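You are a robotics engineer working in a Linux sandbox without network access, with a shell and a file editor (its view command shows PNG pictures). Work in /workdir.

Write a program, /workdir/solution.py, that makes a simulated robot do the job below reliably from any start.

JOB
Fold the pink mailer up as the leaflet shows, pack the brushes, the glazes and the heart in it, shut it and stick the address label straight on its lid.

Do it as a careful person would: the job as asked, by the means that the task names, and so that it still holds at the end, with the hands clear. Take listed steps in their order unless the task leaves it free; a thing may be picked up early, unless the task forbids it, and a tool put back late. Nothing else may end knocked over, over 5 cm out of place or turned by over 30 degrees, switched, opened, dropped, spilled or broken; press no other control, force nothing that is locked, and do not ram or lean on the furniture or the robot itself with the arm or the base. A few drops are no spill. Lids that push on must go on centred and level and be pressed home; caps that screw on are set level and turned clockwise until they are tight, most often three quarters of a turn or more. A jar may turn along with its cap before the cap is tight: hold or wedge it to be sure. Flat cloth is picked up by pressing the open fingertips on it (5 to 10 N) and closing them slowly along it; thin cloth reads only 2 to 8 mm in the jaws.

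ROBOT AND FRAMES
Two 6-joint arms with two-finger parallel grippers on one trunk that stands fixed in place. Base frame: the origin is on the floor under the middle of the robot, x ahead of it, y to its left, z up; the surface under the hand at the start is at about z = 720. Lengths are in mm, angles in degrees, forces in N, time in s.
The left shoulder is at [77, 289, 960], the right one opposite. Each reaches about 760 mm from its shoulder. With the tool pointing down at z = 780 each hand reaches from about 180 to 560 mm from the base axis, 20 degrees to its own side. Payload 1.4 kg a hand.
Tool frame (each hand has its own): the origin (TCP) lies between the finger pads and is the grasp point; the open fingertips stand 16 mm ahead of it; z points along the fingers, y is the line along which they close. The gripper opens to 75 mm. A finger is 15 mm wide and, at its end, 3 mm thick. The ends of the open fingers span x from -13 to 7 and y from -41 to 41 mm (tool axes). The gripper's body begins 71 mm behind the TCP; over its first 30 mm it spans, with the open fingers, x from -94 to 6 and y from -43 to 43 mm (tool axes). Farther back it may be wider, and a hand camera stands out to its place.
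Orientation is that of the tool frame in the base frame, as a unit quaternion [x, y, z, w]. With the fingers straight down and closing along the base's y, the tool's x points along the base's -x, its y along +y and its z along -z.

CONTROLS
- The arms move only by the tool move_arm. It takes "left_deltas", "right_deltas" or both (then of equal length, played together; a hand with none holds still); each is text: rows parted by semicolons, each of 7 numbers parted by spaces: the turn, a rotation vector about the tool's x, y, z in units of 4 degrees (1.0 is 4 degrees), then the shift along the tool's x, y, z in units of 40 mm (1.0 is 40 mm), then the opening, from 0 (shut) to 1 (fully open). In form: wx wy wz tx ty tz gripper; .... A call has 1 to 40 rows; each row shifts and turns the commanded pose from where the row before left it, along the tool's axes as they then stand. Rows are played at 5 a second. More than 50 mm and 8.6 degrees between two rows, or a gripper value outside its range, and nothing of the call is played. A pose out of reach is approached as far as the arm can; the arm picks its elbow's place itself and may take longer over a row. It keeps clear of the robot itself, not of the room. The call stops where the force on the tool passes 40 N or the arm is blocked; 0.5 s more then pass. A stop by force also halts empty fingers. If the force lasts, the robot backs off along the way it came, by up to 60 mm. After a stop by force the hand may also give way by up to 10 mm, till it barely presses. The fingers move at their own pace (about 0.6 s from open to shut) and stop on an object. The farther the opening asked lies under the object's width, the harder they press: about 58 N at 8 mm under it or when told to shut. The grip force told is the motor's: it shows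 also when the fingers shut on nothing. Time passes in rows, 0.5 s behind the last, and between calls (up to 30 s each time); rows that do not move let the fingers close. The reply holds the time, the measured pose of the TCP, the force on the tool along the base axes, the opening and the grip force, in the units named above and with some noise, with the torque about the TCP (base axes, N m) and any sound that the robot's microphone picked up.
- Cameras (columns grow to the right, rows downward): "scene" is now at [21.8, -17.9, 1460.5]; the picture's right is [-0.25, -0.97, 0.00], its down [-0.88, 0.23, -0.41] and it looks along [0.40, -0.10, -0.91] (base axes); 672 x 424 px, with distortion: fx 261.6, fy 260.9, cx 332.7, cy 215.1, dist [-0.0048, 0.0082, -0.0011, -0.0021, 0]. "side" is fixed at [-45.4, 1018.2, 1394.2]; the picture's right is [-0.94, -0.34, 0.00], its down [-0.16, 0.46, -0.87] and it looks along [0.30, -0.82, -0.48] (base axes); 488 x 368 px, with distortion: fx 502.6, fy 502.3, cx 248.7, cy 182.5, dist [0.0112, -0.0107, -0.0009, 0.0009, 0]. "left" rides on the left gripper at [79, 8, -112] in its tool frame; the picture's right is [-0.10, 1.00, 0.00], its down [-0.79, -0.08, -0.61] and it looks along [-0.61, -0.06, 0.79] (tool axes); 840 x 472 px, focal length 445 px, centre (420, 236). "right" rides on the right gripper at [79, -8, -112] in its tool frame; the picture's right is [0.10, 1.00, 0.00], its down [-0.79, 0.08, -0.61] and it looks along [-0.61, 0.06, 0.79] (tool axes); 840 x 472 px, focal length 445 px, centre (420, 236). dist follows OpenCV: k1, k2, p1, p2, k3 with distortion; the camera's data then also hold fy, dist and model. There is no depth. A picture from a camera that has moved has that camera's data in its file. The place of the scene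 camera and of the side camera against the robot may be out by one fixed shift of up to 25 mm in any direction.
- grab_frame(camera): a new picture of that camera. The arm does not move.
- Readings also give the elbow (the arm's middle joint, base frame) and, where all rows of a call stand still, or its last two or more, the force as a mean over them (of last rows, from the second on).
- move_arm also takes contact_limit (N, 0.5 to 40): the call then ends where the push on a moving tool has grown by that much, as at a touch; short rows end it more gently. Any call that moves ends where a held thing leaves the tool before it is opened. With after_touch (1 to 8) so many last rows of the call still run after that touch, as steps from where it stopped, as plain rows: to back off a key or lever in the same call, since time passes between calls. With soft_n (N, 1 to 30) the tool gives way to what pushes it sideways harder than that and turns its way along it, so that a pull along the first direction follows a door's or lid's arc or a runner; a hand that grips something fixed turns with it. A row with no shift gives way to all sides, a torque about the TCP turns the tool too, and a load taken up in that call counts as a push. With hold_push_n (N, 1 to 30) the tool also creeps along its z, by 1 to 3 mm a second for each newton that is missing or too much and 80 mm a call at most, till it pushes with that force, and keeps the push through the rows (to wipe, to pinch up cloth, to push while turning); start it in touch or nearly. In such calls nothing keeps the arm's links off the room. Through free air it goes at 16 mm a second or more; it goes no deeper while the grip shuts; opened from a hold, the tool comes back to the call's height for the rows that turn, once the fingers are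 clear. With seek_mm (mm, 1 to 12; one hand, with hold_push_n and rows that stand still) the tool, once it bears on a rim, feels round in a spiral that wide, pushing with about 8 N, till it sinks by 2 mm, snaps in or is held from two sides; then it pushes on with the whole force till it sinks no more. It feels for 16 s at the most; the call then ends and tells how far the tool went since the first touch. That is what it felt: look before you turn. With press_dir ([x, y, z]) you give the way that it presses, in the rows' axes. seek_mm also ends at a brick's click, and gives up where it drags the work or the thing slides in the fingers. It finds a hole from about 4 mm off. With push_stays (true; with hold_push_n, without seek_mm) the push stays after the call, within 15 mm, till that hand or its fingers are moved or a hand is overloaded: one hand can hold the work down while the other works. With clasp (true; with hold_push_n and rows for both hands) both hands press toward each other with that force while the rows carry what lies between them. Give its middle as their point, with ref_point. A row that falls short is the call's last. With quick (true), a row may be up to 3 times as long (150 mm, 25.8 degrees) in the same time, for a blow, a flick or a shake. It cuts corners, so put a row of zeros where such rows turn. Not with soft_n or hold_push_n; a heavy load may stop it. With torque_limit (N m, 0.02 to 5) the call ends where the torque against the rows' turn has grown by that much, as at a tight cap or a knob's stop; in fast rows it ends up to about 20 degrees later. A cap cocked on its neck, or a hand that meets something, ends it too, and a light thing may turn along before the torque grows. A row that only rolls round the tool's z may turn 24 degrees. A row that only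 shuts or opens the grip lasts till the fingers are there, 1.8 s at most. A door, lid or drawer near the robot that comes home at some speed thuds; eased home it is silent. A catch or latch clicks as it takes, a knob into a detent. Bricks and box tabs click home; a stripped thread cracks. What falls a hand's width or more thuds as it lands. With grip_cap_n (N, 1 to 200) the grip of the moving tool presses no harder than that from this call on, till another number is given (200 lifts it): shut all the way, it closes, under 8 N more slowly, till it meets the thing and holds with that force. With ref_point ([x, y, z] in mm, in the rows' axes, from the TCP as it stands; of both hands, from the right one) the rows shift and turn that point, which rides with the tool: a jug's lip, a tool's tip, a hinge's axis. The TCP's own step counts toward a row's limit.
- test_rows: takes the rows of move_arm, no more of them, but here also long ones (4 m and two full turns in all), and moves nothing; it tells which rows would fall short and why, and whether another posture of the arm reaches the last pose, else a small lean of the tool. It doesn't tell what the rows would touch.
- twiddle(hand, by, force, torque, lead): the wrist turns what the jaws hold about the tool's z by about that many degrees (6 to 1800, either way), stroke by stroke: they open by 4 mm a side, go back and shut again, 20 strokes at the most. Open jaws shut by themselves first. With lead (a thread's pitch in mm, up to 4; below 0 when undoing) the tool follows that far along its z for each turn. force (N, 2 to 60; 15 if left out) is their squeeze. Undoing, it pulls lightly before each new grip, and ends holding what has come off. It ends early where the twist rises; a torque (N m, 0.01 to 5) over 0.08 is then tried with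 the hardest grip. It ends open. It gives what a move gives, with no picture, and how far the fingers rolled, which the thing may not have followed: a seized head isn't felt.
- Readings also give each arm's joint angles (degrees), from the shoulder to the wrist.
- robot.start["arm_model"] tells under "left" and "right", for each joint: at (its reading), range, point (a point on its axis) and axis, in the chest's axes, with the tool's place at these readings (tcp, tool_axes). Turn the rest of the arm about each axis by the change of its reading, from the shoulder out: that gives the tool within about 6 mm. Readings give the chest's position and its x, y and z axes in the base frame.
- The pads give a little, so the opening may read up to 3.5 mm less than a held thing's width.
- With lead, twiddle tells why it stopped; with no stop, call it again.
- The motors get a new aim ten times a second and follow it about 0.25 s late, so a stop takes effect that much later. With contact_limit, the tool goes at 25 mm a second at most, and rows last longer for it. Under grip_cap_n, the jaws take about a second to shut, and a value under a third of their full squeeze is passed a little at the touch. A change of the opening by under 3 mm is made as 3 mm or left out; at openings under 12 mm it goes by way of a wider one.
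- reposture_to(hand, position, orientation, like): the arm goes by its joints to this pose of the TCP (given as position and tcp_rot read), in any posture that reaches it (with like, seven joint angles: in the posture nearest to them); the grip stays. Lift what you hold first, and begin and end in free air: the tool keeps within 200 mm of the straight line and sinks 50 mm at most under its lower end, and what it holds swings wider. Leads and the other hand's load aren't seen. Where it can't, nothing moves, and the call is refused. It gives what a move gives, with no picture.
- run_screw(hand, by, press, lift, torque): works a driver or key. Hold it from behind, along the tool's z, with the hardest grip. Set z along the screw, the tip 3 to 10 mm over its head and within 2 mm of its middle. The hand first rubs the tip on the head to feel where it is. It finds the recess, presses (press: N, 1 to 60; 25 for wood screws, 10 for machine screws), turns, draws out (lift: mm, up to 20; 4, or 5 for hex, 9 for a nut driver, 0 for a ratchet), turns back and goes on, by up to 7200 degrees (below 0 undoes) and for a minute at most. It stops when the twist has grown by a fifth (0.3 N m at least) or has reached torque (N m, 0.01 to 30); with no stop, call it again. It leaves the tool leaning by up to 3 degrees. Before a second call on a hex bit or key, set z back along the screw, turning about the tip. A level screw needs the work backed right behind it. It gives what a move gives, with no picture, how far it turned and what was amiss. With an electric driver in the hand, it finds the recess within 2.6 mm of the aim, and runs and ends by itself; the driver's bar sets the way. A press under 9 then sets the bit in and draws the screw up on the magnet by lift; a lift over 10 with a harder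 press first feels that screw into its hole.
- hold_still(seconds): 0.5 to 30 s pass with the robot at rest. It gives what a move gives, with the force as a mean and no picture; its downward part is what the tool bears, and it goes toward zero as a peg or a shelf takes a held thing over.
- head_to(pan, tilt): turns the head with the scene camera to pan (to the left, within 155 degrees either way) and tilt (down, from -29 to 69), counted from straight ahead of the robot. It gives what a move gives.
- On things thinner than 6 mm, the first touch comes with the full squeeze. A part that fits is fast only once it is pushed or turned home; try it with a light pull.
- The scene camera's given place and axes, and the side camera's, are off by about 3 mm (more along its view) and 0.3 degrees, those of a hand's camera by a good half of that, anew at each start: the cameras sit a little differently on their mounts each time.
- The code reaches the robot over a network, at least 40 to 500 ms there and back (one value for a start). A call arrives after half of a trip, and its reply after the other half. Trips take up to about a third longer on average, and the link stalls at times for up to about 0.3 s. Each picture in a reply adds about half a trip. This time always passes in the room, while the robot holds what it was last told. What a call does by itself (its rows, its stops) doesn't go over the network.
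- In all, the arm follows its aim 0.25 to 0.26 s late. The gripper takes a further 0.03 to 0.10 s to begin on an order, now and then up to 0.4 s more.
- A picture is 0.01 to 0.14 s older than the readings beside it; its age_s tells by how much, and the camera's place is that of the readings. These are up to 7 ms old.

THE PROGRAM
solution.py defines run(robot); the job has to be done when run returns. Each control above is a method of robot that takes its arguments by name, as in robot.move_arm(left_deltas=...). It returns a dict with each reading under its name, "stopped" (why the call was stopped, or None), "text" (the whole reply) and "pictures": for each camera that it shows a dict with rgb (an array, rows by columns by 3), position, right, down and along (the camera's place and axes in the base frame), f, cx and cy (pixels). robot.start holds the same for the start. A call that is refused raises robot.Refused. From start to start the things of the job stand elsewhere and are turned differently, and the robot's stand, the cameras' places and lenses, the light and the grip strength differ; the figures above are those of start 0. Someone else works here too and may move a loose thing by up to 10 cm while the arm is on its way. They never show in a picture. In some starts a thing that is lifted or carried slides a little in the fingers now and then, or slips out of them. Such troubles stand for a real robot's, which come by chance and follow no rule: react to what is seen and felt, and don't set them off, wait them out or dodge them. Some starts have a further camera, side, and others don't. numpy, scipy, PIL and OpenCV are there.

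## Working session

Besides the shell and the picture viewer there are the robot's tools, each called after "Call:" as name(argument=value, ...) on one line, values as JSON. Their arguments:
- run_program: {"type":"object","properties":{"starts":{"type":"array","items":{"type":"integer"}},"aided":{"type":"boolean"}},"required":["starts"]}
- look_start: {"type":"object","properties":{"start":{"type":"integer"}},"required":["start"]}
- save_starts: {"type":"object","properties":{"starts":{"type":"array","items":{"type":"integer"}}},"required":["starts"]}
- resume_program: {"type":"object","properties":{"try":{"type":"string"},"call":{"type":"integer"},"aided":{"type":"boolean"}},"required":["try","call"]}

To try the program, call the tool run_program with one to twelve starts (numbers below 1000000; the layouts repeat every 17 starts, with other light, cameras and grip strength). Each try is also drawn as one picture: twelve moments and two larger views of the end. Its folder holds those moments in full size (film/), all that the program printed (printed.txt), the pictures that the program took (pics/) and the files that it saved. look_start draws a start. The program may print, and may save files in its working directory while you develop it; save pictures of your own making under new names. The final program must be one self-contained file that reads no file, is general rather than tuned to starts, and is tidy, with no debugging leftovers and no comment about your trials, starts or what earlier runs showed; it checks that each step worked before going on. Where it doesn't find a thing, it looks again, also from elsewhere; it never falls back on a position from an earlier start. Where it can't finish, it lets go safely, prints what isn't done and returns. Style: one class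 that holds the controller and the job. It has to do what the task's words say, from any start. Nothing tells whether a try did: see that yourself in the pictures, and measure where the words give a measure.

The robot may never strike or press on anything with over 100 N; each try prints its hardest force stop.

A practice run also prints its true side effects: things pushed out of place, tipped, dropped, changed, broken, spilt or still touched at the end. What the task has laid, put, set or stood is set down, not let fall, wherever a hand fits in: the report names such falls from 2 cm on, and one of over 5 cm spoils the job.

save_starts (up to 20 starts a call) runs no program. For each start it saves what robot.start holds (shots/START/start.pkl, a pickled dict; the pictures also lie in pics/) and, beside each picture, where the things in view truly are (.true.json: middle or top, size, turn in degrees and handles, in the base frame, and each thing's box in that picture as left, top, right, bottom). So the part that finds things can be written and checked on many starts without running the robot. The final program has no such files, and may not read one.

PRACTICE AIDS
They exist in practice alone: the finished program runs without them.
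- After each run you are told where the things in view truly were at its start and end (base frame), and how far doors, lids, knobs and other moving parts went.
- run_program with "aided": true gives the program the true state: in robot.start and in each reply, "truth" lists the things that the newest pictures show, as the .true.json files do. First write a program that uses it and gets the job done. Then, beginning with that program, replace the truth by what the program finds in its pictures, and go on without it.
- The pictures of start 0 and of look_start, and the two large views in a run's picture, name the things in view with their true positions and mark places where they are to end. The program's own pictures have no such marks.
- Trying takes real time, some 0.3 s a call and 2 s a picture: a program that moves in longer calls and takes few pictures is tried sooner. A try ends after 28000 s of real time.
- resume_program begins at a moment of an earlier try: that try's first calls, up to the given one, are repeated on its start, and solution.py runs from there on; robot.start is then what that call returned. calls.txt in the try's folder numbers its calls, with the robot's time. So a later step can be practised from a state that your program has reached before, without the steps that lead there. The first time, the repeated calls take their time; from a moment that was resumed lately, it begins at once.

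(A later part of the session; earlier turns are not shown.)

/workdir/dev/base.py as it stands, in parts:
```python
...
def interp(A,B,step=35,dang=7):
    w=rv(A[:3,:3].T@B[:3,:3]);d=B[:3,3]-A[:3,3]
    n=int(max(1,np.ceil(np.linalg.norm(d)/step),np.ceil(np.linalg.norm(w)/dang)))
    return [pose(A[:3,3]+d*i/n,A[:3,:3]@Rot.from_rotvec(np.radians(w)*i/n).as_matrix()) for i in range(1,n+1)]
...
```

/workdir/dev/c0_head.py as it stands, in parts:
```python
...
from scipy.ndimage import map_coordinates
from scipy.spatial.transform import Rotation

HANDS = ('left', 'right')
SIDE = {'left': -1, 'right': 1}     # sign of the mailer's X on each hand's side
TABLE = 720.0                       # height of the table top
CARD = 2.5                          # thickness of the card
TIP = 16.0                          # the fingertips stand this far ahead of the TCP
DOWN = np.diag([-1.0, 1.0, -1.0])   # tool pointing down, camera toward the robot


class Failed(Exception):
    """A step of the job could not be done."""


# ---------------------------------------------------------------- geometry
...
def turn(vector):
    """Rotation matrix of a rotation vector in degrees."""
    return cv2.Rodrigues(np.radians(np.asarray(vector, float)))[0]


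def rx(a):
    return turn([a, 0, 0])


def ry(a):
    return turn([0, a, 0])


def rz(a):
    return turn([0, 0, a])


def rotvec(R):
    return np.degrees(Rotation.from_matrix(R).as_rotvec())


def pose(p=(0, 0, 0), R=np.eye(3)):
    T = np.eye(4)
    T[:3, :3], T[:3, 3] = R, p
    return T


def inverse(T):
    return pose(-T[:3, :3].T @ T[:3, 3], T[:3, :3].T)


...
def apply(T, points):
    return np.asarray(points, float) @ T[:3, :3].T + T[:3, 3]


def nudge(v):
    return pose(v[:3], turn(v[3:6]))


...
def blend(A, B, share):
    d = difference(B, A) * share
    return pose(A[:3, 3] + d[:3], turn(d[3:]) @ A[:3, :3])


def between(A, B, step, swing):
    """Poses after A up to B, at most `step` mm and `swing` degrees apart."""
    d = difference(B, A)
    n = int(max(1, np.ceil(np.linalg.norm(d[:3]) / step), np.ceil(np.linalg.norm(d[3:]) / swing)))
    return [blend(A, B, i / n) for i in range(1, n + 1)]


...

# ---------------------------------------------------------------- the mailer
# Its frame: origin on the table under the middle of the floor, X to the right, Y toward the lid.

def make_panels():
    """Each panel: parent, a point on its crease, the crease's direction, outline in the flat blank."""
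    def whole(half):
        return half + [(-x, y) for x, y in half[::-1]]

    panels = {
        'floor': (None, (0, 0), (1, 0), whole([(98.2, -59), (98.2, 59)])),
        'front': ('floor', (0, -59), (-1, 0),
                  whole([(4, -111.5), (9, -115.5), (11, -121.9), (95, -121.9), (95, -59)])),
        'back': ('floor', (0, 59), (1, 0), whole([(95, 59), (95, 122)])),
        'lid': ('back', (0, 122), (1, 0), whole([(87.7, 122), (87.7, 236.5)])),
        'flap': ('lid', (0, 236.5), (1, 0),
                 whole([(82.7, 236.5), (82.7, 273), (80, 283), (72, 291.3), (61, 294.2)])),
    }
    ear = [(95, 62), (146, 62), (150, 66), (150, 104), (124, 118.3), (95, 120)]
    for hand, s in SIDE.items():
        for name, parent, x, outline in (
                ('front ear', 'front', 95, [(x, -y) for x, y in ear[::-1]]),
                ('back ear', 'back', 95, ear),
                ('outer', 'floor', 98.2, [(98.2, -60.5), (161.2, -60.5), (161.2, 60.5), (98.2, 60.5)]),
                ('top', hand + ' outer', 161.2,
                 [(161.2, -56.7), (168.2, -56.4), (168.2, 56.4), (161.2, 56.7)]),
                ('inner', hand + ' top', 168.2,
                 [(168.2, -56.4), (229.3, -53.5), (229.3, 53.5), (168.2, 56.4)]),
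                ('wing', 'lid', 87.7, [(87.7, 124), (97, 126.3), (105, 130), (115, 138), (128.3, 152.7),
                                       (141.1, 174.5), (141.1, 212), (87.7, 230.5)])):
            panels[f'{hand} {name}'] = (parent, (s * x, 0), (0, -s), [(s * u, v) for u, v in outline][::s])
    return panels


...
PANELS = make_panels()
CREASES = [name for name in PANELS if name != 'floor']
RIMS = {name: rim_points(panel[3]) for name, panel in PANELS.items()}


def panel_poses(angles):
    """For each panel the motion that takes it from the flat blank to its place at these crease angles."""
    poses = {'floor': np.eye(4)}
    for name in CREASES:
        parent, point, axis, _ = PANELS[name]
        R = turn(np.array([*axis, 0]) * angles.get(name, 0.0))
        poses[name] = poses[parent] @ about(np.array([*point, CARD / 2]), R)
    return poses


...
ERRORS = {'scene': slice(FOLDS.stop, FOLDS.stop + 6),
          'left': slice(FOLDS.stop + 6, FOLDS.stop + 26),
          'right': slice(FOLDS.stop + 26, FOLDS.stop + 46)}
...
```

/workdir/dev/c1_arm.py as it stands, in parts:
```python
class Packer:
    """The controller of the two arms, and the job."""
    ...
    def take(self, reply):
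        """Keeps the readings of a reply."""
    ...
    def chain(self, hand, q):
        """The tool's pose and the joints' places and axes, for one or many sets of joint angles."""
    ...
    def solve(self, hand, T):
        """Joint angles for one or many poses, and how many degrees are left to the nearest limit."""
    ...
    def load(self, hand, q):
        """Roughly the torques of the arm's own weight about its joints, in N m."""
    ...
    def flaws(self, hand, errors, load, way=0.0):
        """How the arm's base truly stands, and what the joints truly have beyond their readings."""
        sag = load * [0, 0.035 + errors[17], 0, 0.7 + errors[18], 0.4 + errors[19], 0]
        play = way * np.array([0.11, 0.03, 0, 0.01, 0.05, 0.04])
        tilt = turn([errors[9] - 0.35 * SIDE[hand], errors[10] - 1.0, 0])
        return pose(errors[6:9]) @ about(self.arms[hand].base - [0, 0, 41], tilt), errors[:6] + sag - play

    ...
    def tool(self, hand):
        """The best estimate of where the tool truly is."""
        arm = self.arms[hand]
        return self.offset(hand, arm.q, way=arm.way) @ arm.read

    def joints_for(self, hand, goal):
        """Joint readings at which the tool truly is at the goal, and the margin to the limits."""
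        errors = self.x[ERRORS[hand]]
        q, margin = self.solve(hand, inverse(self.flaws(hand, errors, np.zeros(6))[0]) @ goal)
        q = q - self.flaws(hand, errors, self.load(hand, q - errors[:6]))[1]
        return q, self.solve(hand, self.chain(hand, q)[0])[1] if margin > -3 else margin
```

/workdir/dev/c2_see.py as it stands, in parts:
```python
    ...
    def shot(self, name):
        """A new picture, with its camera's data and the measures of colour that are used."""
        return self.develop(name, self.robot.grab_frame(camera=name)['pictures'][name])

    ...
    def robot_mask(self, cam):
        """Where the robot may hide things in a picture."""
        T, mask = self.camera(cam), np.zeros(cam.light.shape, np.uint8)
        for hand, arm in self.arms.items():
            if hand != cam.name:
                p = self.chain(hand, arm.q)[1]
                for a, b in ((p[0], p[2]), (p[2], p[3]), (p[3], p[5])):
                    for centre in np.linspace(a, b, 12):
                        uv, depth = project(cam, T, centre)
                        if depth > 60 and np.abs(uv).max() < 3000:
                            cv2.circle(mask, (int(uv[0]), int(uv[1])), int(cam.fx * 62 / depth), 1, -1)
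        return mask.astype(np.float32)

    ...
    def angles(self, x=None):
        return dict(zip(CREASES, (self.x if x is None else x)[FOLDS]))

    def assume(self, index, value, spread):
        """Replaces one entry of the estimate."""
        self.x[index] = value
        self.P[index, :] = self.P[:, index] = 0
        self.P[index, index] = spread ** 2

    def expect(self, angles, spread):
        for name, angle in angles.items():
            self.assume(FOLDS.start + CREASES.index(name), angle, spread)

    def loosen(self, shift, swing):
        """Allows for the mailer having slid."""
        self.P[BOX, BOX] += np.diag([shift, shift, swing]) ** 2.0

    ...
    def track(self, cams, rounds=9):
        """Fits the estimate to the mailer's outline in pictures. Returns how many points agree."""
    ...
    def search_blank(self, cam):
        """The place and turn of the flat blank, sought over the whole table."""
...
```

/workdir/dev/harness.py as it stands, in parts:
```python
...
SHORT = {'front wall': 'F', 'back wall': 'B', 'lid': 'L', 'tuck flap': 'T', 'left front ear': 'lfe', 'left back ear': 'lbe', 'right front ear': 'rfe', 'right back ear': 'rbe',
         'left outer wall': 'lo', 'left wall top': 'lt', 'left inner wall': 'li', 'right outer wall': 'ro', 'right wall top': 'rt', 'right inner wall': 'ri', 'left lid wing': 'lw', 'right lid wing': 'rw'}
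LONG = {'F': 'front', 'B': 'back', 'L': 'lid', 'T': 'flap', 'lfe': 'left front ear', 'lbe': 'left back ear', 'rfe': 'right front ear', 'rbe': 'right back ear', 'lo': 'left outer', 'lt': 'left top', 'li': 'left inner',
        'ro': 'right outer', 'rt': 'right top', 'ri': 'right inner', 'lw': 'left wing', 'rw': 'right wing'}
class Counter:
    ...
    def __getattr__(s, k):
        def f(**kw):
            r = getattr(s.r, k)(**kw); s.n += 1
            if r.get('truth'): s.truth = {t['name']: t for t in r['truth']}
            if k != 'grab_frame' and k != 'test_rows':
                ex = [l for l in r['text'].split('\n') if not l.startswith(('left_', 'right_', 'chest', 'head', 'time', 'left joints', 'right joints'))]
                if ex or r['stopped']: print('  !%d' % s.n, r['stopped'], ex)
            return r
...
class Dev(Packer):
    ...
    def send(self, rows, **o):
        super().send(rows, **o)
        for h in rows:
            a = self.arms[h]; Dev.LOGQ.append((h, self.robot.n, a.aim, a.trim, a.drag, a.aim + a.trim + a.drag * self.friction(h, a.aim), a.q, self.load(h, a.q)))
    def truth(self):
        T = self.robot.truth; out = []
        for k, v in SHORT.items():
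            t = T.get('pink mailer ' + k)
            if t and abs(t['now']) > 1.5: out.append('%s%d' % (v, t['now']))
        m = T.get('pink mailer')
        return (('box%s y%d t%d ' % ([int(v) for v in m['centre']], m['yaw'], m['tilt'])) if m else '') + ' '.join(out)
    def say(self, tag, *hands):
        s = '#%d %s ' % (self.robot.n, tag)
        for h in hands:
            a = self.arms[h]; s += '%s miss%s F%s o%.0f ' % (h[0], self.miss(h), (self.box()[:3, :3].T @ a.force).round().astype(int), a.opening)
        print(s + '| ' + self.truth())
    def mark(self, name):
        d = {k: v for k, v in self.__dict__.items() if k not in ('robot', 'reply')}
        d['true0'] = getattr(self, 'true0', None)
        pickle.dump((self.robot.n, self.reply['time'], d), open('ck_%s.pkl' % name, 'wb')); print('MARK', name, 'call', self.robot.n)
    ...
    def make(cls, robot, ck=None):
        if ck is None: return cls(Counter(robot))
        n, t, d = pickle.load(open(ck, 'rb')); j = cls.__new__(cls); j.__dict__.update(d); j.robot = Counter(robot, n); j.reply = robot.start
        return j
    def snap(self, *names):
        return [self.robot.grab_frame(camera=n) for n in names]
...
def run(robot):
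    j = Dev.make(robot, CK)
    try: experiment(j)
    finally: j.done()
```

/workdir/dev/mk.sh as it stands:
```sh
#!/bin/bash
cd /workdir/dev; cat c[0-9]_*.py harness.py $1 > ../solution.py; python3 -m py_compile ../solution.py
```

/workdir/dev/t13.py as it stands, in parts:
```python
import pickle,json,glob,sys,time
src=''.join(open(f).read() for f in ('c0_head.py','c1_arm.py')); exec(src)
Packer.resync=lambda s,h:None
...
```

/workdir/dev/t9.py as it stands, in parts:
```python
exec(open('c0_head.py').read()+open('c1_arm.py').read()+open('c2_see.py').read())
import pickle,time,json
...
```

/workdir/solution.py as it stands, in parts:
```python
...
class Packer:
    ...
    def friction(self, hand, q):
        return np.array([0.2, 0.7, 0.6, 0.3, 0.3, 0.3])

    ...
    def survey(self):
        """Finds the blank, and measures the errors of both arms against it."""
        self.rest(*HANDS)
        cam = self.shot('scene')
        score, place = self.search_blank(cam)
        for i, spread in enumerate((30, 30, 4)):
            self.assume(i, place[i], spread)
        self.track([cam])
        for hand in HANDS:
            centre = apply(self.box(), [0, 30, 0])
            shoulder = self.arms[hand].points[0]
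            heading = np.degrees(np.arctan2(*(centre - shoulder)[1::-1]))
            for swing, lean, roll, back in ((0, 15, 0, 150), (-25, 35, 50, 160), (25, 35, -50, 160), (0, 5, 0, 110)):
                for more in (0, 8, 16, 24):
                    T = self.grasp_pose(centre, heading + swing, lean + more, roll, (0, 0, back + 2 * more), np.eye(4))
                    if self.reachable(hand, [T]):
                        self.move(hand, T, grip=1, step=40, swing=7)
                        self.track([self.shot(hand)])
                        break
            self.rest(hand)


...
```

```bash
cd /workdir/dev; python3 - <<'EOF'
s=open('c0_head.py').read()
s=s.replace('''def make_panels():''','''def prism(T, outline, low, high):
    """A convex, anticlockwise outline drawn out along the z of a frame."""
    corners = np.array(outline, float)
    edges = np.roll(corners, -1, 0) - corners
    normals = edges[:, ::-1] * [1, -1] / np.linalg.norm(edges, axis=1)[:, None]
    return SimpleNamespace(T=T, normals=normals, limits=(normals * corners).sum(1), low=low, high=high)


def block(T, length, width, low, high):
    return prism(T, np.array([(1, -1), (1, 1), (-1, 1), (-1, -1)]) * [length / 2, width / 2], low, high)


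def distance(solid, points):
    p = (points - solid.T[:3, 3]) @ solid.T[:3, :3]
    across = (p[..., :2] @ solid.normals.T - solid.limits).max(-1)
    up = np.maximum(solid.low - p[..., 2], p[..., 2] - solid.high)
    return np.where((across > 0) & (up > 0), np.hypot(across, up), np.maximum(across, up))


def make_panels():''')
# move the solids above the mailer heading
a=s.index('def prism('); b=s.index('def make_panels():'); blk=s[a:b]; s=s[:a]+s[b:]
s=s.replace('# ---------------------------------------------------------------- the mailer\n',blk+'''def tilted(forward, leftward, twist):
    """The tool pointing down, twisted about the vertical, its fingers then swung forward and to the left."""
    return turn([leftward, -forward, 0]) @ rz(twist) @ DOWN


def hand_shape(opening):
    """Balls (x, y, z, radius) that cover the hand, in the tool's frame."""
    balls = [(x, s * (opening / 2 + y), z, 0)
             for z, back, thick in FINGER for x in np.linspace(back, 7, 2 + int(-back / 24))
             for s in (-1, 1) for y in (0, thick)]
    balls += [(x, y, -62, 6) for x in (-89, -45, 0) for y in (-44, 44)]
    balls += [(x, y, -84, 15) for x in (-79, -44, -9) for y in (-28, 0, 28)]
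    balls += [(-44, 0, -118, 34), (-44, 0, -142, 34), (10, 0, -122, 16), (45, 0, -125, 18), (76, 0, -122, 26)]
    return np.array(balls, float)


# ---------------------------------------------------------------- the mailer\n''')
s=s.replace('''camera toward the robot
''','''camera toward the robot
STIFFNESS = np.array([80, 80, 80, 10, 10, 10.0])            # of the joints, N m a radian
FRICTION = np.array([0.2, 0.6, 0.48, 0.25, 0.2, 0.22])      # degrees by which the joints trail
# A finger from its tip backward: z, the x of its sloping back, its thickness. Its front is at x = 7.
FINGER = ((16, -4, 2), (8, -11, 3.5), (0, -18, 5), (-9, -27, 7), (-19, -38, 11), (-30, -50, 15),
          (-38, -72, 18), (-46, -95, 21), (-58, -95, 22))
''',1)
s=s.replace('''def panel_poses(angles):''','''def crease_frame(name):
    """A frame on a panel's crease in the flat blank: x along the crease, y across the panel."""
    _, point, axis, _ = PANELS[name]
    return pose([*point, CARD / 2], rz(np.degrees(np.arctan2(axis[1], axis[0]))))


def panel_poses(angles):''')
s=s.replace('''RIMS = {''','''HULLS = {name: prism(None, cv2.convexHull(np.float32(panel[3]))[:, 0], 0, CARD) for name, panel in PANELS.items()}
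RIMS = {''')
open('c0_head.py','w').write(s)
s=open('c2_see.py').read()
s=s.replace("(p[3], p[5]))","(p[3], p[4]))")
open('c2_see.py','w').write(s)
EOF
cat > c3_move.py <<'EOF'

    # ------------------------------------------------------------ motion

    def resync(self, hand):
        """Takes the place where the arm stands as its aim."""
        arm = self.arms[hand]
        arm.command, arm.goal, arm.aim = arm.read, self.tool(hand), arm.q.copy()
        arm.trim, arm.drag, arm.push, arm.bearing = np.zeros(6), np.zeros(6), np.zeros(3), np.array([1.5, 0, TIP])

    def command_for(self, hand, q, push):
        """The pose to command so that the joints come to q and the fingertips push with a force."""
        arm = self.arms[hand]
        arm.drag = np.clip(arm.drag + (q - arm.aim) * 4, -1, 1)
        arm.aim, arm.push = q, push
        T, points, axes = self.chain(hand, q)
        torque = (np.cross(apply(T, arm.bearing) - points, push) * axes).sum(1) / 1000
        return self.chain(hand, q + arm.trim + arm.drag * FRICTION + np.degrees(torque / STIFFNESS))[0]

    def drive(self, aims, grips=None, pushes=None, **options):
        """Leads the arms through lists of joint angles; all begin and end together."""
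        count = max(len(qs) for qs in aims.values())
        commands = {}
        for hand, qs in aims.items():
            arm = self.arms[hand]
            qs = np.array([arm.aim, *qs])
            qs = np.array([np.interp(np.linspace(0, 1, count + 1), np.linspace(0, 1, len(qs)), q) for q in qs.T]).T
            push = np.linspace(arm.push, (pushes or {}).get(hand, arm.push), count + 1)
            commands[hand] = [self.command_for(hand, q, force) for q, force in zip(qs[1:], push[1:])]
            arm.grip = (grips or {}).get(hand, arm.grip)
        rows = {hand: [] for hand in aims}
        for k in range(count):
            parts = max(len(between(self.arms[hand].command, commands[hand][k], 45, 8)) for hand in aims)
            for hand in aims:
                arm = self.arms[hand]
                for part in range(parts, 0, -1):
                    command = blend(arm.command, commands[hand][k], 1 / part)
                    D, arm.command = inverse(arm.command) @ command, command
                    rows[hand].append(' '.join(f'{v:.5f}' for v in (*rotvec(D[:3, :3]) / 4, *D[:3, 3] / 40, arm.grip)))
        for k in range(0, len(next(iter(rows.values()))), 40):
            self.send({hand: r[k:k + 40] for hand, r in rows.items()}, **options)

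    def send(self, rows, **options):
        self.take(self.robot.move_arm(**{hand + '_deltas': '; '.join(r) for hand, r in rows.items()}, **options))
        if self.reply['stopped'] or 'out of reach' in self.reply['text']:
            for hand in rows:
                self.resync(hand)
            raise Failed('an arm was stopped: ' + str(self.reply['stopped'] or 'out of reach'))

    def play(self, paths, grips=None, pushes=None, step=15.0, swing=4.0, **options):
        """Leads hands straight from pose to pose."""
        aims = {}
        for hand, path in paths.items():
            goals = [self.arms[hand].goal]
            for T in path:
                goals += between(goals[-1], T, step, swing)
            aims[hand], margins = zip(*[self.joints_for(hand, T) for T in goals[1:]])
            if min(margins) < -0.5:
                raise Failed(f'the {hand} arm cannot reach {goals[-1][:3, 3].round()}')
        for hand, path in paths.items():
            self.arms[hand].goal = path[-1]
        self.drive(aims, grips, pushes, **options)

    def move(self, hand, *path, opening=None, push=None, **options):
        self.play({hand: path or [self.arms[hand].goal]}, None if opening is None else {hand: opening / 75},
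                  None if push is None else {hand: np.array(push, float)}, **options)

    def miss(self, hand):
        """How far the fingertips are from their goal, in the mailer's axes."""
        return self.box()[:3, :3].T @ (apply(self.tool(hand), [0, 0, TIP]) - apply(self.arms[hand].goal, [0, 0, TIP]))

    def settle(self, *hands, within=1.0, tries=3):
        """Takes out what friction, sag and light loads leave between the hands and their goals."""
        for _ in range(tries):
            aims = {}
            for hand in hands:
                arm = self.arms[hand]
                if np.linalg.norm(self.miss(hand)) > within:
                    arm.aim = self.joints_for(hand, arm.goal)[0]
                    short = arm.aim - arm.q
                    turned = (np.abs(short) > 0.12) & (short * arm.drag < 0)
                    arm.trim = np.clip(arm.trim + np.where(turned, 0, short), -2.5, 2.5)
                    arm.drag = np.where(turned, np.sign(short), arm.drag)
                    aims[hand] = [arm.aim]
            if not aims:
                return
            self.drive(aims)
EOF
cat > c4_plan.py <<'EOF'

    # ------------------------------------------------------------ planning

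    def balls(self, hand, q, opening):
        """Centres and radii of balls that cover a hand and its forearm, and their z in the tool's frame."""
        T, p, axes = self.chain(hand, q)
        shape = np.vstack([hand_shape(opening), self.arms[hand].cargo])
        centres = shape[:, :3] @ np.swapaxes(T[..., :3, :3], -1, -2) + T[..., None, :3, 3]
        motor = p[..., 4, :] - 40 * SIDE[hand] * axes[..., 4, :]
        arm = [p[..., 4, :], motor, *np.linspace(p[..., 3, :], p[..., 2, :], 6)]
        return (np.concatenate([centres, np.stack(arm, -2)], -2), np.r_[shape[:, 3], 36, 34, 42, 38, 38, 40, 44, 50],
                np.r_[shape[:, 2], np.full(len(arm), -200)])

    def true_joints(self, hand, T):
        """The joint angles that an arm without errors would need for true poses, and the margin left."""
        errors = self.x[ERRORS[hand]]
        base, more = self.flaws(hand, errors, np.array([0, -5, -1, -0.5, 0, 0]))
        q, margin = self.solve(hand, inverse(base) @ T)
        limits = self.arms[hand].limits + more[:, None]
        return q, np.minimum(margin + 3, np.minimum(q - limits[:, 0], limits[:, 1] - q).min(-1))

    def occupied(self, hand, poses, opening):
        """Balls (x, y, z, radius) that cover a hand at true poses."""
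        centres, radii, _ = self.balls(hand, self.true_joints(hand, np.array(poses))[0], opening)
        centres = apply(self.flaws(hand, self.x[ERRORS[hand]], np.zeros(6))[0], centres)
        return np.concatenate([np.c_[c, radii] for c in centres])

    def clearance(self, hand, q, opening, folds=None, touch=False, ignore=(), avoid=None):
        """How freely a hand stands at these joint angles: 0 is in touch, 1 and more is ample room.

        With `touch` the fingertips may touch the mailer and the table. `avoid` holds the balls of the other arm.
        """
        centres, radii, z = self.balls(hand, q, opening)
        centres = apply(self.flaws(hand, self.x[ERRORS[hand]], np.zeros(6))[0], centres)
        wanted = np.clip(2 + 0.11 * (TIP - z), 2 if touch else 5, 14)
        gap = centres[..., 2] - TABLE
        box = self.box()
        for name, T in panel_poses({**self.angles(), **(folds or {})}).items():
            if name not in ignore:
                HULLS[name].T = box @ T
                gap = np.minimum(gap, distance(HULLS[name], centres))
        if touch:
            gap[..., z > 5] = 99
        for name, solid in {**self.things, 'plate': PLATE}.items():
            if name not in ignore:
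                gap = np.minimum(gap, distance(solid, centres))
        if avoid is None:
            other = HANDS[1 - HANDS.index(hand)]
            avoid = self.occupied(other, [self.arms[other].goal], self.arms[other].grip * 75)
        near = np.flatnonzero(((avoid[:, :3] + avoid[:, 3:] + 75 > centres.min((0, 1)))
                               & (avoid[:, :3] - avoid[:, 3:] - 75 < centres.max((0, 1)))).all(1))
        for part in np.array_split(near, 1 + len(near) // 100) if len(near) else ():
            apart = cdist(centres.reshape(-1, 3), avoid[part, :3]) - avoid[part, 3]
            gap = np.minimum(gap, apart.min(1).reshape(gap.shape) - 12)
        return ((gap - radii) / wanted).min(-1)

    def choose(self, hand, plan, ranges, stages, avoid=None, start=None, least=0.15):
        """The values for which a plan's poses are in reach and have the most room.

        `plan` turns values into one pose for each stage. A range is (lowest, preferred, highest).
        A stage holds the arguments of `clearance`.
        """
        low, liked, high = np.array(ranges, float).T
        span = np.maximum(high - low, 1e-6)
        values = low + span * self.random.random((300, len(low)))
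        values[0] = liked if start is None else start
        kept = []
        for spread in (0.16, 0.11, 0.07, 0.04, 0.02, 0):
            q, margin = self.true_joints(hand, np.array([plan(*v) for v in values]))
            jump = np.abs(np.diff(q, axis=1)).max((1, 2), initial=0)
            room = np.minimum(margin.min(1) / 8, (100 - jump) / 8)
            worth = np.argsort(-room)[:90]
            room[np.setdiff1d(np.arange(len(room)), worth)] = -99
            for k, stage in enumerate(stages):
                room[worth] = np.minimum(room[worth], self.clearance(hand, q[worth, k], avoid=avoid, **stage))
            score = np.minimum(room, 1 + 0.03 * np.minimum(room, 3)) - 0.8 * (((values - liked) / span) ** 2).sum(1)
            kept = sorted(kept + list(zip(score, room, values.tolist())), reverse=True)[:5]
            values = np.array([v for _, _, v in kept]).repeat(12, 0)
            values = np.clip(values + spread * span * self.random.normal(size=values.shape), low, high)
        self.room = kept[0][1]
        if self.room < least:
            raise Failed(f'there is no room for the {hand} hand')
        return kept[0][2]

    def go(self, hand, T, opening=None):
        """Takes a hand to a true pose by a way that is clear."""
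        arm = self.arms[hand]
        openings = {arm.grip * 75, arm.grip * 75 if opening is None else opening}
        ends = self.true_joints(hand, np.array([arm.goal, T]))[0]

        def steps(poses):
            qs, margins = self.true_joints(hand, np.array(poses))
            way = [qs[:1]]
            for a, b in zip(qs, qs[1:]):
                way.append(np.linspace(a, b, 2 + int(np.abs((b - a) * [1, 1, 1, 0.6, 0.5, 0.3]).max() / 1.5))[1:])
            return np.concatenate(way), margins[1:-1].min(initial=99)

        def room(qs):
            return np.min([self.clearance(hand, qs, o) for o in openings], 0)

        def routes():
            yield []
            for lift in (40, 90, 160):
                up = pose([0, 0, lift])
                yield from ([up @ T], [up @ arm.goal], [up @ arm.goal, up @ T])
            back = pose([0, 0, -50])
            for via in ([], [self.rest_pose(hand)]):
                yield from (via + [T @ back], [arm.goal @ back] + via, [arm.goal @ back] + via + [T @ back])
            for _ in range(120):
                a, b = (nudge(np.r_[self.random.normal(0, 45, 3), self.random.normal(0, 8, 3)]) for _ in 'ab')
                up = pose([0, 0, self.random.uniform(0, 120)])
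                yield [up @ arm.goal @ a, up @ T @ b]

        enough, best = min(0.9, room(ends).min() - 0.1), (-99, None)
        for via in routes():
            qs, margin = steps([arm.goal, *via, T])
            if margin > 4:
                best = max(best, (room(qs).min(), qs), key=lambda found: found[0])
                if best[0] >= enough:
                    break
        if best[0] < min(0.1, enough):
            raise Failed(f'there is no clear way for the {hand} hand')
        base = self.flaws(hand, self.x[ERRORS[hand]], np.zeros(6))[0]
        goals = base @ self.chain(hand, best[1][2:-1:2])[0]
        arm.goal, arm.trim = T, arm.trim * 0.5
        self.drive({hand: [self.joints_for(hand, G)[0] for G in (*goals, T)]},
                   None if opening is None else {hand: opening / 75})

    @staticmethod
    def rest_pose(hand):
        return pose([300, -SIDE[hand] * 420, 950], DOWN)

    def rest(self, *hands):
        for hand in hands:
            self.go(hand, self.rest_pose(hand))

    def survey(self):
        """Finds the blank, and measures the errors of both arms against it."""
        self.play({hand: [self.rest_pose(hand)] for hand in HANDS}, step=40, swing=7)
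        cam = self.shot('scene')
        score, place = self.search_blank(cam)
        for i, spread in enumerate((30, 30, 4)):
            self.assume(i, place[i], spread)
        self.track([cam])
        for hand in HANDS:
            centre = apply(self.box(), [0, 30, 0])
            heading = np.degrees(np.arctan2(*(centre - self.arms[hand].base)[1::-1]))
            for swing, lean, roll, back in ((0, 15, 0, 170), (-25, 35, 50, 180), (25, 35, -50, 180), (0, 5, 0, 130)):
                def plan(lean, back):
                    return [pose(centre, rz(heading + swing) @ tilted(lean, 0, 0) @ rz(roll)) @ pose([0, 0, -back])]

                values = self.choose(hand, plan, [(0, lean, 65), (120, back, 300)], [dict(opening=75)])
                self.go(hand, plan(*values)[0], 75)
                self.track([self.shot(hand)])
            self.rest(hand)
EOF
python3 - <<'EOF'
s=open('/workdir/dev/c0_head.py').read()
s=s.replace("from scipy.spatial.transform","from scipy.spatial.distance import cdist\nfrom scipy.spatial.transform")
s=s.replace("def tilted(","PLATE = block(pose([-40, 0, 0]), 400, 1000, 805, 898)       # the slab that the arms stand on\n\n\ndef tilted(")
open('/workdir/dev/c0_head.py','w').write(s)
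s=open('/workdir/dev/harness.py').read()
s=s.replace("""a.aim + a.trim + a.drag * self.friction(h, a.aim), a.q, self.load(h, a.q)))""","""self.solve(h, a.command)[0], a.q, a.push, a.force))""")
s=s.replace("""    def snap(self""","""    def cheat(self, box=False):
        T = self.robot.truth
        for k, v in SHORT.items():
            t = T.get('pink mailer ' + k)
            if t: self.expect({LONG[v]: t['now']}, 0.5)
        for n in ('goods board', 'label feeder', 'brushes', 'glazes', 'heart'):
            if n in T:
                t = T[n]; self.things[n] = block(pose([*t['centre'][:2], 0], rz(t['yaw'])), *t['size'][:2], *t['foot_top_z'])
        if box:
            t = T['pink mailer']
            for i, v in enumerate((*t['centre'][:2], t['yaw'])): self.assume(i, v, 1)
    def ang(self, short):
        k = [k for k, v in SHORT.items() if v == short][0]; return self.robot.truth['pink mailer ' + k]['now']
    def snap(self""")
s=s.replace("self.truth, s.extra","self.truth, s.extra").replace("s.truth = {t['name']: t for t in r['truth']}","s.truth.update({t['name']: t for t in r['truth']})")
s=s.replace("""    try: experiment(j)
""","""    try: experiment(j)
    except Failed as e:
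        import traceback; print('FAILED', e, [(f.name, f.lineno) for f in traceback.extract_tb(e.__traceback__)][1:], 'room', getattr(j, 'room', None)); j.snap('scene'); print(j.truth())
""")
open('/workdir/dev/harness.py','w').write(s)
EOF
cat > c5_fold.py <<'EOF'

    # ------------------------------------------------------------ folding

    def crease(self, name, folds=None):
        """The true frame of a crease, as it is fixed in the parent panel."""
        return self.box() @ panel_poses({**self.angles(), **(folds or {})})[PANELS[name][0]] @ crease_frame(name)

    def pinch_plan(self, name):
        """One fingertip stands by the crease and one behind the panel's edge; the hand rolls about the crease."""
        corners = apply(inverse(crease_frame(name)), [(*p, 0) for p in PANELS[name][3]])
        width = corners[:, 1].max()
        edge = corners[corners[:, 1] > width - 0.5, 0]
        ends = (edge.min() + 12, edge.max() - 12)
        if name == 'front':
            ends = (25, ends[1]) if self.x[1] < 0 else (ends[0], -25)

        def plan(along, lean, flip, roll):
            R = ry(lean) @ DOWN @ rz(180 * (flip > 0))
            lowest = min(apply(pose(R=R), [(7, 0, TIP), (-4, 0, TIP)]), key=lambda p: p[2])
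            down = rx(-1.5) @ R
            T = pose([along, width / 2 + 0.5, 0], down) @ pose(-R.T @ lowest)
            frame = self.crease(name)
            rolled = [frame @ pose(R=rx(a)) @ T for a in np.linspace(0, roll, 4)]
            return [pose([0, 0, 30]) @ rolled[0], *rolled, pose([0, 0, 40]) @ rolled[-1]]

        return plan, [(ends[0], np.mean(ends), ends[1]), (-40, 0, 40), (-1, 0, 1), (35, 52, 52)], width

    def pinch(self, hand, name, press=10, cap=9, swing=4):
        plan, ranges, width = self.pinch_plan(name)
        wide = min(75, width + 10)
        stages = [dict(opening=wide, touch=True, ignore=[name])] * 6
        values = self.choose(hand, plan, ranges, stages)
        self.note('pinch', name, values)
        self.go(hand, plan(*values)[0], wide)
        self.loosen(2, 0.7)
        self.track([self.shot(hand)])
        path = self.pinch_plan(name)[0](*values)
        self.move(hand, pose([0, 0, 5]) @ path[1], step=6)
        self.settle(hand)
        self.move(hand, path[1], step=3)
        self.move(hand, push=[0, 0, -press])
        self.say('down', hand)
        self.move(hand, opening=0, grip_cap_n=cap)
        self.say('shut', hand)
        self.move(hand, *path[2:5], swing=swing)
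        self.say('rolled', hand)
        self.move(hand, opening=wide, push=[0, 0, 0], grip_cap_n=200)
        self.move(hand, path[5], step=10)
        self.say('off', hand)
EOF
python3 - <<'EOF'
s=open('/workdir/dev/harness.py').read()
s=s.replace("    def ang(","    def note(self, *a): print(*[np.array(v) if isinstance(v, list) else v for v in a], 'room %.2f' % self.room)\n    def ang(")
open('/workdir/dev/harness.py','w').write(s)
EOF
cat > e5.py <<'EOF'
CK=None
def experiment(j):
    j.survey(); j.snap('scene'); j.cheat(); j.mark('cal'); print(j.x[:3], j.truth())
    for hand,name in (('right','right wing'),('right','front'),('right','right inner'),('left','left inner')):
        try: j.pinch(hand,name)
        except Failed as e: print('FAIL',name,e,j.room)
        j.rest(hand); j.snap('scene'); j.cheat()
    j.say('end')
EOF
./mk.sh e5.py
cat > fake.py <<'EOF'
"""offline stand-in robot: ideal kinematics, no physics; for syntax/planner checks"""
import pickle,json,glob,sys,time,os
exec(''.join(open(f).read() for f in sorted(glob.glob('/workdir/dev/c[0-9]_*.py')))+open('/workdir/dev/harness.py').read())
class Fake:
    Refused=RuntimeError
    def __init__(s,n):
        s.start=pickle.load(open(f'/workdir/shots/{n}/start.pkl','rb')); s.r=dict(s.start); s.j=Packer(s)
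        s.T={h:s.j.arms[h].read for h in HANDS}; s.things={}
        for f in glob.glob(f'/workdir/shots/{n}/pics/*.true.json'):
            for t in json.load(open(f))['things']: s.things[t['name']]=t
        g=s.things.get('glazes')
        if 'goods board' not in s.things and g: s.things['goods board']=dict(name='goods board',centre=g['centre'],size=[170,240,10],yaw=g['yaw'],foot_top_z=[720,730])
        l=s.things.get('address label')
        if 'label feeder' not in s.things and l: s.things['label feeder']=dict(name='label feeder',centre=apply(pose(l['centre'],rz(l['yaw'])),[0,44.8,0]),size=[120,118,75],yaw=l['yaw'],foot_top_z=[720,795])
    def move_arm(s,**k):
        for h in HANDS:
            if h+'_deltas' in k:
                for row in k[h+'_deltas'].split(';'):
                    v=np.array(row.split(),float); assert np.linalg.norm(v[:3])*4<8.6 and np.linalg.norm(v[3:6])*40<50
                    s.T[h]=s.T[h]@pose(v[3:6]*40,turn(v[:3]*4))
                q=s.j.solve(h,s.T[h])[0]
                s.r.update({h+'_joint angles':list(np.insert(q,2,0)),h+'_position':s.T[h][:3,3],h+'_tcp_rot':Rotation.from_matrix(s.T[h][:3,:3]).as_quat(),h+'_opening':v[6]*75})
        s.r.update(stopped=None,text=''); return dict(s.r)
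    def hold_still(s,**k): return dict(s.r)
    def grab_frame(s,**k): return {}
def offline(n,box=None):
    f=Fake(n); j=Dev.make(f); j.robot.truth=f.things; j.cheat(True); j.shot=lambda n:None; j.track=lambda c,**k:999; j.say=lambda *a:None
    if box: j.x[:3]=box
    j.play({h:[j.rest_pose(h)] for h in HANDS}); return j
EOF
cat > t14.py <<'EOF'
exec(open('fake.py').read())
for n in (8,1,6):
    j=offline(n); print(n)
    for hand,name in (('right','right wing'),('right','front'),('right','right inner'),('left','left inner')):
        t=time.time()
        try: j.pinch(hand,name); j.rest(hand)
        except Failed as e: print('FAIL',name,e,j.room)
    print(time.time()-t)
EOF
python3 t14.py
```

```text
  !1 None ['']
8
pinch right wing [-191.3   33.7    0.1   39.6] room 1.04
  !2 None ['']
  !3 None ['']
  !4 None ['']
  !5 None ['']
  !6 None ['']
  !7 None ['']
  !8 None ['']
  !9 None ['']
  !10 None ['']
  !11 None ['']
  !12 None ['']
  !13 None ['']
pinch front [ 53.1 -29.6  -0.2  41.4] room 1.06
  !14 None ['']
  !15 None ['']
  !16 None ['']
  !17 None ['']
  !18 None ['']
  !19 None ['']
  !20 None ['']
  !21 None ['']
  !22 None ['']
  !23 None ['']
  !24 None ['']
  !25 None ['']
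pinch right inner [-16.4   1.3   0.1  46.7] room 1.02
  !26 None ['']
  !27 None ['']
  !28 None ['']
  !29 None ['']
  !30 None ['']
  !31 None ['']
  !32 None ['']
  !33 None ['']
  !34 None ['']
  !35 None ['']
  !36 None ['']
  !37 None ['']
pinch left inner [ 1.1 -4.  -0.3 46.5] room 1.03
  !38 None ['']
  !39 None ['']
  !40 None ['']
  !41 None ['']
  !42 None ['']
  !43 None ['']
  !44 None ['']
  !45 None ['']
  !46 None ['']
  !47 None ['']
  !48 None ['']
  !49 None ['']
0.9417755603790283
  !1 None ['']
1
pinch right wing [-191.5   30.1    0.3   41.3] room 1.02
  !2 None ['']
  !3 None ['']
  !4 None ['']
  !5 None ['']
  !6 None ['']
  !7 None ['']
  !8 None ['']
  !9 None ['']
  !10 None ['']
  !11 None ['']
  !12 None ['']
  !13 None ['']
pinch front [ 58.6 -15.3   0.2  35.2] room 1.03
  !14 None ['']
  !15 None ['']
  !16 None ['']
  !17 None ['']
  !18 None ['']
  !19 None ['']
  !20 None ['']
  !21 None ['']
  !22 None ['']
  !23 None ['']
  !24 None ['']
  !25 None ['']
pinch right inner [ 1.1  1.2  0.1 46.7] room 1.02
  !26 None ['']
  !27 None ['']
  !28 None ['']
  !29 None ['']
  !30 None ['']
  !31 None ['']
  !32 None ['']
  !33 None ['']
  !34 None ['']
  !35 None ['']
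  !36 None ['']
  !37 None ['']
pinch left inner [  7.9 -39.9  -0.1  36.5] room 1.04
  !38 None ['']
  !39 None ['']
  !40 None ['']
  !41 None ['']
  !42 None ['']
  !43 None ['']
  !44 None ['']
  !45 None ['']
  !46 None ['']
  !47 None ['']
  !48 None ['']
  !49 None ['']
0.9648890495300293
  !1 None ['']
6
pinch right wing [-193.7   19.7    0.1   43.8] room 1.06
  !2 None ['']
  !3 None ['']
  !4 None ['']
  !5 None ['']
  !6 None ['']
  !7 None ['']
  !8 None ['']
  !9 None ['']
  !10 None ['']
  !11 None ['']
  !12 None ['']
  !13 None ['']
pinch front [52.6 -0.3 -0.1 46.6] room 1.04
  !14 None ['']
  !15 None ['']
  !16 None ['']
  !17 None ['']
  !18 None ['']
  !19 None ['']
  !20 None ['']
  !21 None ['']
  !22 None ['']
  !23 None ['']
  !24 None ['']
  !25 None ['']
pinch right inner [-41.5 -14.4   0.1  46.8] room 0.27
  !26 None ['']
  !27 None ['']
  !28 None ['']
  !29 None ['']
  !30 None ['']
  !31 None ['']
  !32 None ['']
  !33 None ['']
  !34 None ['']
  !35 None ['']
  !36 None ['']
  !37 None ['']
pinch left inner [-25.9 -38.3  -0.   39.9] room 0.88
  !38 None ['']
  !39 None ['']
  !40 None ['']
  !41 None ['']
  !42 None ['']
  !43 None ['']
  !44 None ['']
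  !45 None ['']
  !46 None ['']
  !47 None ['']
  !48 None ['']
  !49 None ['']
0.9588437080383301
```

```bash
cd /workdir/dev; sed -i "s/if not l.startswith(('left_'/if l and not l.startswith(('left_'/" harness.py; ./mk.sh e5.py
```

```text
(no output)
```

Call:
run_program(starts=[8], aided=true)

```text
start 8: the program ran to its end; ended at 168 s after 77 calls; force stops 0; side effects: none; picture: runs/012_start8/film.png
truly, at the start (base frame, mm): pink mailer middle [375.0, -1.0, 721.0], turned -76.0 degrees; brushes middle [533.0, 399.0, 738.0], turned -58.0 degrees; pink mailer inside top [379.0, 0.0, 723.0], turned -76.0 degrees; glazes middle [471.0, 357.0, 739.0], turned -53.0 degrees; heart middle [419.0, 298.0, 738.0], turned -62.0 degrees; address label middle [413.0, -312.0, 795.0], turned -116.0 degrees; label feeder middle [453.0, -332.0, 757.0], turned -116.0 degrees; pink mailer left inner wall middle [326.0, 192.0, 721.0], turned to 0.0 degrees (shut 90.0, open 0.0); pink mailer left wall top middle [334.0, 159.0, 721.0], turned to -0.0 degrees (shut 90.0, open 0.0); pink mailer left outer wall middle [343.0, 125.0, 721.0], turned to -0.0 degrees (shut 90.0, open 0.0); pink mailer left back ear middle [432.0, 139.0, 721.0], turned to 0.0 degrees (shut 90.0, open 0.0); pink mailer left front ear middle [259.0, 94.0, 721.0], turned to -0.0 degrees (shut 90.0, open 0.0); goods board middle [471.0, 357.0, 725.0], turned -56.0 degrees; pink mailer right inner wall middle [425.0, -194.0, 721.0], turned to 0.0 degrees (shut 90.0, open 0.0); pink mailer right front ear middle [319.0, -140.0, 721.0], turned to -0.0 degrees (shut 90.0, open 0.0); pink mailer left lid wing middle [523.0, 151.0, 721.0], turned to 0.0 degrees (shut 90.0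, open 0.0)
truly, at the end (base frame, mm): pink mailer middle [375.0, -1.0, 722.0], turned -76.0 degrees; brushes middle [533.0, 399.0, 738.0], turned -58.0 degrees; pink mailer inside top [379.0, 0.0, 723.0], turned -76.0 degrees; glazes middle [471.0, 357.0, 739.0], turned -53.0 degrees; heart middle [419.0, 298.0, 738.0], turned -62.0 degrees; address label middle [413.0, -312.0, 795.0], turned -116.0 degrees; label feeder middle [453.0, -332.0, 757.0], turned -116.0 degrees; goods board middle [471.0, 357.0, 725.0], turned -56.0 degrees; pink mailer left inner wall middle [326.0, 192.0, 729.0], turned to 14.9 degrees (shut 90.0, open 0.0); pink mailer right inner wall middle [423.0, -193.0, 730.0], turned to 15.9 degrees (shut 90.0, open 0.0); pink mailer left wall top middle [335.0, 159.0, 722.0], turned to -0.9 degrees (shut 90.0, open 0.0); pink mailer right front ear middle [318.0, -140.0, 725.0], turned to 0.0 degrees (shut 90.0, open 0.0); pink mailer right wall top middle [415.0, -161.0, 722.0], turned to -0.3 degrees (shut 90.0, open 0.0); pink mailer left outer wall middle [343.0, 125.0, 722.0], turned to 0.1 degrees (shut 90.0, open 0.0); pink mailer right outer wall middle [406.0, -127.0, 722.0], turned to 0.1 degrees (shut 90.0, open 0.0); pink mailer left back ear middle [432.0, 139.0, 722.0], turned to 0.0 degrees (shut 90.0, open 0.0)
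truly, parts that move: pink mailer left inner wall turns from 90 (shut) to 0 (open) degrees: 0 at the start, 0 to 40.7 on the way, 14.9 at the end; pink mailer left wall top turns from 90 (shut) to 0 (open) degrees: -0 at the start, -0.9 to 6.1 on the way, -0.9 at the end; pink mailer left outer wall turns from 90 (shut) to 0 (open) degrees: -0 at the start, -0 to 0.1 on the way, 0.1 at the end; pink mailer left back ear turns from 90 (shut) to 0 (open) degrees: 0 at the start, 0 to 0 on the way, 0 at the end; pink mailer left front ear turns from 90 (shut) to 0 (open) degrees: -0 at the start, -0 to -0 on the way, 0 at the end; pink mailer right inner wall turns from 90 (shut) to 0 (open) degrees: 0 at the start, 0 to 41 on the way, 15.9 at the end; pink mailer right front ear turns from 90 (shut) to 0 (open) degrees: -0 at the start, -0 to -0 on the way, 0 at the end; pink mailer left lid wing turns from 90 (shut) to 0 (open) degrees: 0 at the start, 0 to 0.1 on the way, 0.1 at the end
MARK cal call 21
[377.7  -0.4 -75.7] box[375, -1, 721] y-76 t0 
pinch right wing [-194.9   36.6    0.2   40.5] room 0.88
#29 down r miss[-1.5 -1.3 -0.7] F[ 2 -2 10] o63 | box[375, -1, 722] y-76 t0 
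#30 shut r miss[-2.8 -1.3 -0.9] F[ 1 -3 12] o54 | box[376, -1, 722] y-76 t0 
#31 rolled r miss[-12.2  -1.8  -8.3] F[ 1 -5 11] o20 | box[376, -2, 722] y-76 t0 
#33 off r miss[-0.3 -0.7 -0.9] F[-4  6 -2] o63 | box[375, -2, 722] y-76 t0 
pinch front [ 56.7 -33.4  -0.1  40.1] room 1.02
#43 down r miss[ 2.1  2.7 -1.2] F[ 0 -1 11] o73 | box[375, -2, 722] y-76 t0 
#44 shut r miss[ 1.9  1.8 -1.1] F[ 0 -2 11] o66 | box[375, -2, 722] y-76 t0 
#45 rolled r miss[ 0.4  7.5 -6.3] F[-1  0  9] o43 | box[374, -2, 722] y-76 t0 F6
#47 off r miss[-1.4  3.  -0.5] F[-1  1 -1] o73 | box[374, -2, 722] y-76 t0 F6
pinch right inner [-14.9   1.4   0.1  46.6] room 1.03
#57 down r miss[1.1 0.4 0.8] F[ 0  1 12] o73 | box[374, -2, 722] y-76 t0 F6
#58 shut r miss[0.2 0.3 0.6] F[ 0  0 13] o69 | box[375, -3, 722] y-76 t0 F6
#59 rolled r miss[-2.9  1.1  1.3] F[ 2 -3 12] o60 | box[374, 0, 722] y-76 t0 F6 rt4 ri41
#61 off r miss[ 0.6  3.3 -0.2] F[ 1 -1 -1] o72 | box[374, 1, 722] y-76 t0 F6 ri15
pinch left inner [-8.1 -0.6 -0.1 46.6] room 1.03
#71 down l miss[-1.5 -1.   0.4] F[-1  0 11] o71 | box[374, 1, 722] y-76 t0 F6 ri15
#72 shut l miss[-0.2 -3.2  0.3] F[-1  0 12] o63 | box[373, 2, 722] y-76 t0 F6 ri15
#73 rolled l miss[ 2.  -2.8 -0.5] F[-3 -2 11] o57 | box[374, 1, 722] y-76 t0 F6 lt6 li40 ri15
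#75 off l miss[-0.7 -1.  -0.9] F[-1  1 -2] o71 | box[375, -1, 722] y-76 t0 F6 li14 ri15
#77 end | box[375, -1, 722] y-76 t0 F6 li14 ri15
```

```bash
cd /workdir/dev
python3 - <<'EOF'
s=open('c4_plan.py').read()
s=s.replace("""        if touch:
            gap[..., z > 5] = 99
""","""        if touch:
            gap[..., z > 5] = 99 if touch == 'all' else centres[..., z > 5, 2] - TABLE
""").replace("""With `touch` the fingertips may touch the mailer and the table. `avoid` holds the balls of the other arm.""","""With `touch` the fingertips may touch the mailer ('card') or the table too ('all').
        `avoid` holds the balls of the other arm.""")
open('c4_plan.py','w').write(s)
s=open('c5_fold.py').read()
s=s.replace("touch=True","touch='all'")
s+='''
    def hold(self, hand, states, avoid, force=10):
        """Presses the floor down with open fingers, clear of the panels in these states and of the other hand."""
        opening = 40

        def plan(x, y, heading, lean):
            T = self.standing(rz(heading) @ tilted(lean, 0, 0), apply(self.box(), [x, y, CARD]))
            return [T @ pose([0, 0, -30])] + [T] * len(states)

        s = SIDE[hand]
        ranges = [np.sort([-20 * s, 50 * s, 70 * s]), (-35, 0, 35), (-150, 50 * s, 150), (-45, 10, 55)]
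        stages = [dict(opening=opening)] + [dict(opening=opening, touch='all', folds=state) for state in states]
        values = self.choose(hand, plan, ranges, stages, avoid)
        self.note('hold', hand, values)
        above, T = plan(*values)[:2]
        self.go(hand, above, opening)
        self.move(hand, T, step=6)
        self.move(hand, push=[0, 0, -force])
        self.say('held', hand)

    @staticmethod
    def standing(R, point):
        """The pose in which the lowest corner of the fingertips is on a point."""
        return pose(point - min(apply(pose(R=R), [(7, 0, TIP), (-4, 0, TIP)]), key=lambda p: p[2]), R)

    def let_go(self, hand):
        self.move(hand, push=[0, 0, 0])
        self.move(hand, self.arms[hand].goal @ pose([0, 0, -30]), step=10)
        self.rest(hand)

    def push_plan(self, hand, name, spots, states, back=28):
        """The shut fingers push a panel from below through these states, with their tips between two spots on it."""
        frames = [self.box() @ panel_poses({**self.angles(), **state})[name] for state in states]
        hull = HULLS[name]

        def plan(share, *turns):
            spot, poses = np.array(spots[0]) * (1 - share) + np.array(spots[1]) * share, []
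            first = np.array(turns[:3])
            for frame, part in zip(frames, np.linspace(0, 1, len(frames))):
                R = tilted(*(first + part * np.array(turns[3:])))
                p = (SHUT_TIP - [1.5, 0, TIP]) @ R.T @ frame[:3, :3] + [*spot, 0]
                over = (p[:, :2] @ hull.normals.T < hull.limits).all(1)
                poses.append(pose(apply(frame, [*spot, -p[over, 2].max(initial=0)]), R) @ pose([-1.5, 0, -TIP]))
            near, off = pose(-3 * frames[0][:3, 2]) @ poses[0], pose(-back * frames[-1][:3, 2]) @ poses[-1]
            return [near @ pose([0, 0, -35]), near, *poses[1:], off, off @ pose([0, 0, -35])]

        ranges = [(0, 0.5, 1), (-65, 10, 65), (-65, 0, 65), (-150, 30 * SIDE[hand], 150),
                  (-50, 0, 50), (-50, 0, 50), (-70, 0, 70)]
        stages = [dict(opening=0, touch='card', folds=state, ignore=[name])
                  for state in (states[0], *states, states[-1], states[-1])]
        return plan, ranges, stages
'''
open('c5_fold.py','w').write(s)
s=open('c0_head.py').read()
s=s.replace('''# ---------------------------------------------------------------- the mailer\n''','''SHUT_TIP = np.array([(x, s * np.interp(-z, -np.array(FINGER)[:, 0], np.array(FINGER)[:, 2]), z)
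                     for z in np.arange(TIP, -46, -2) for s in (-1, 1)
                     for x in (7, np.interp(-z, -np.array(FINGER)[:, 0], np.array(FINGER)[:, 1]))])


# ---------------------------------------------------------------- the mailer\n''')
open('c0_head.py','w').write(s)
EOF
cat > e6.py <<'EOF'
CK='/workdir/runs/012_start8/ck_cal.pkl'
def experiment(j):
    j.snap('scene')
    j.pinch('right','right inner'); j.rest('right'); j.snap('scene'); j.cheat()
    first=True
    for target,wait in ((50,0),(50,20),(90,0),(115,0),(135,0)):
        a0=j.angles()['right outer']
        states=[{'right outer':a} for a in np.linspace(a0,target,6)]
        plan,ranges,stages=j.push_plan('right','right inner',[(215,-30),(215,30)],states)
        if first:
            v=j.choose('right',plan,ranges,stages); j.hold('left',[{}],j.occupied('right',plan(*v),0)); first=False
        v=j.choose('right',plan,ranges,stages); j.note('push',v)
        path=plan(*v); j.go('right',path[0],0); j.move('right',path[1],step=6); j.settle('right',tries=1); j.say('near','right')
        j.move('right',*path[2:-2],step=8); j.say('pushed','right'); j.settle('right'); j.say('settled','right')
        if wait: j.robot.hold_still(seconds=wait); j.say('waited','right')
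        j.move('right',*path[-2:],step=8); j.say('off','right'); j.robot.hold_still(seconds=10); j.say('10s'); j.cheat()
EOF
./mk.sh e6.py; cat > dry.py <<'EOF'
exec(open('fake.py').read()); exec(open(sys.argv[1]).read())
for n in sys.argv[2:]:
    j=offline(int(n)); j.mark=lambda n:None; j.survey=lambda:None; j.cheat=lambda *a:None
    if 'DRY' in globals(): DRY(j)
    experiment(j)
EOF
cat >> e6.py <<'EOF'
def DRY(j): j.expect({'right inner':15},1)
EOF
python3 dry.py e6.py 8
```

```text
pinch right inner [-12.3   1.1   0.3  46.6] room 1.03Traceback (most recent call last):
  File "/workdir/dev/dry.py", line 5, in <module>
    experiment(j)
    ~~~~~~~~~~^^^
  File "<string>", line 11, in experiment
  File "<string>", line 714, in choose
Failed: there is no room for the right hand
```

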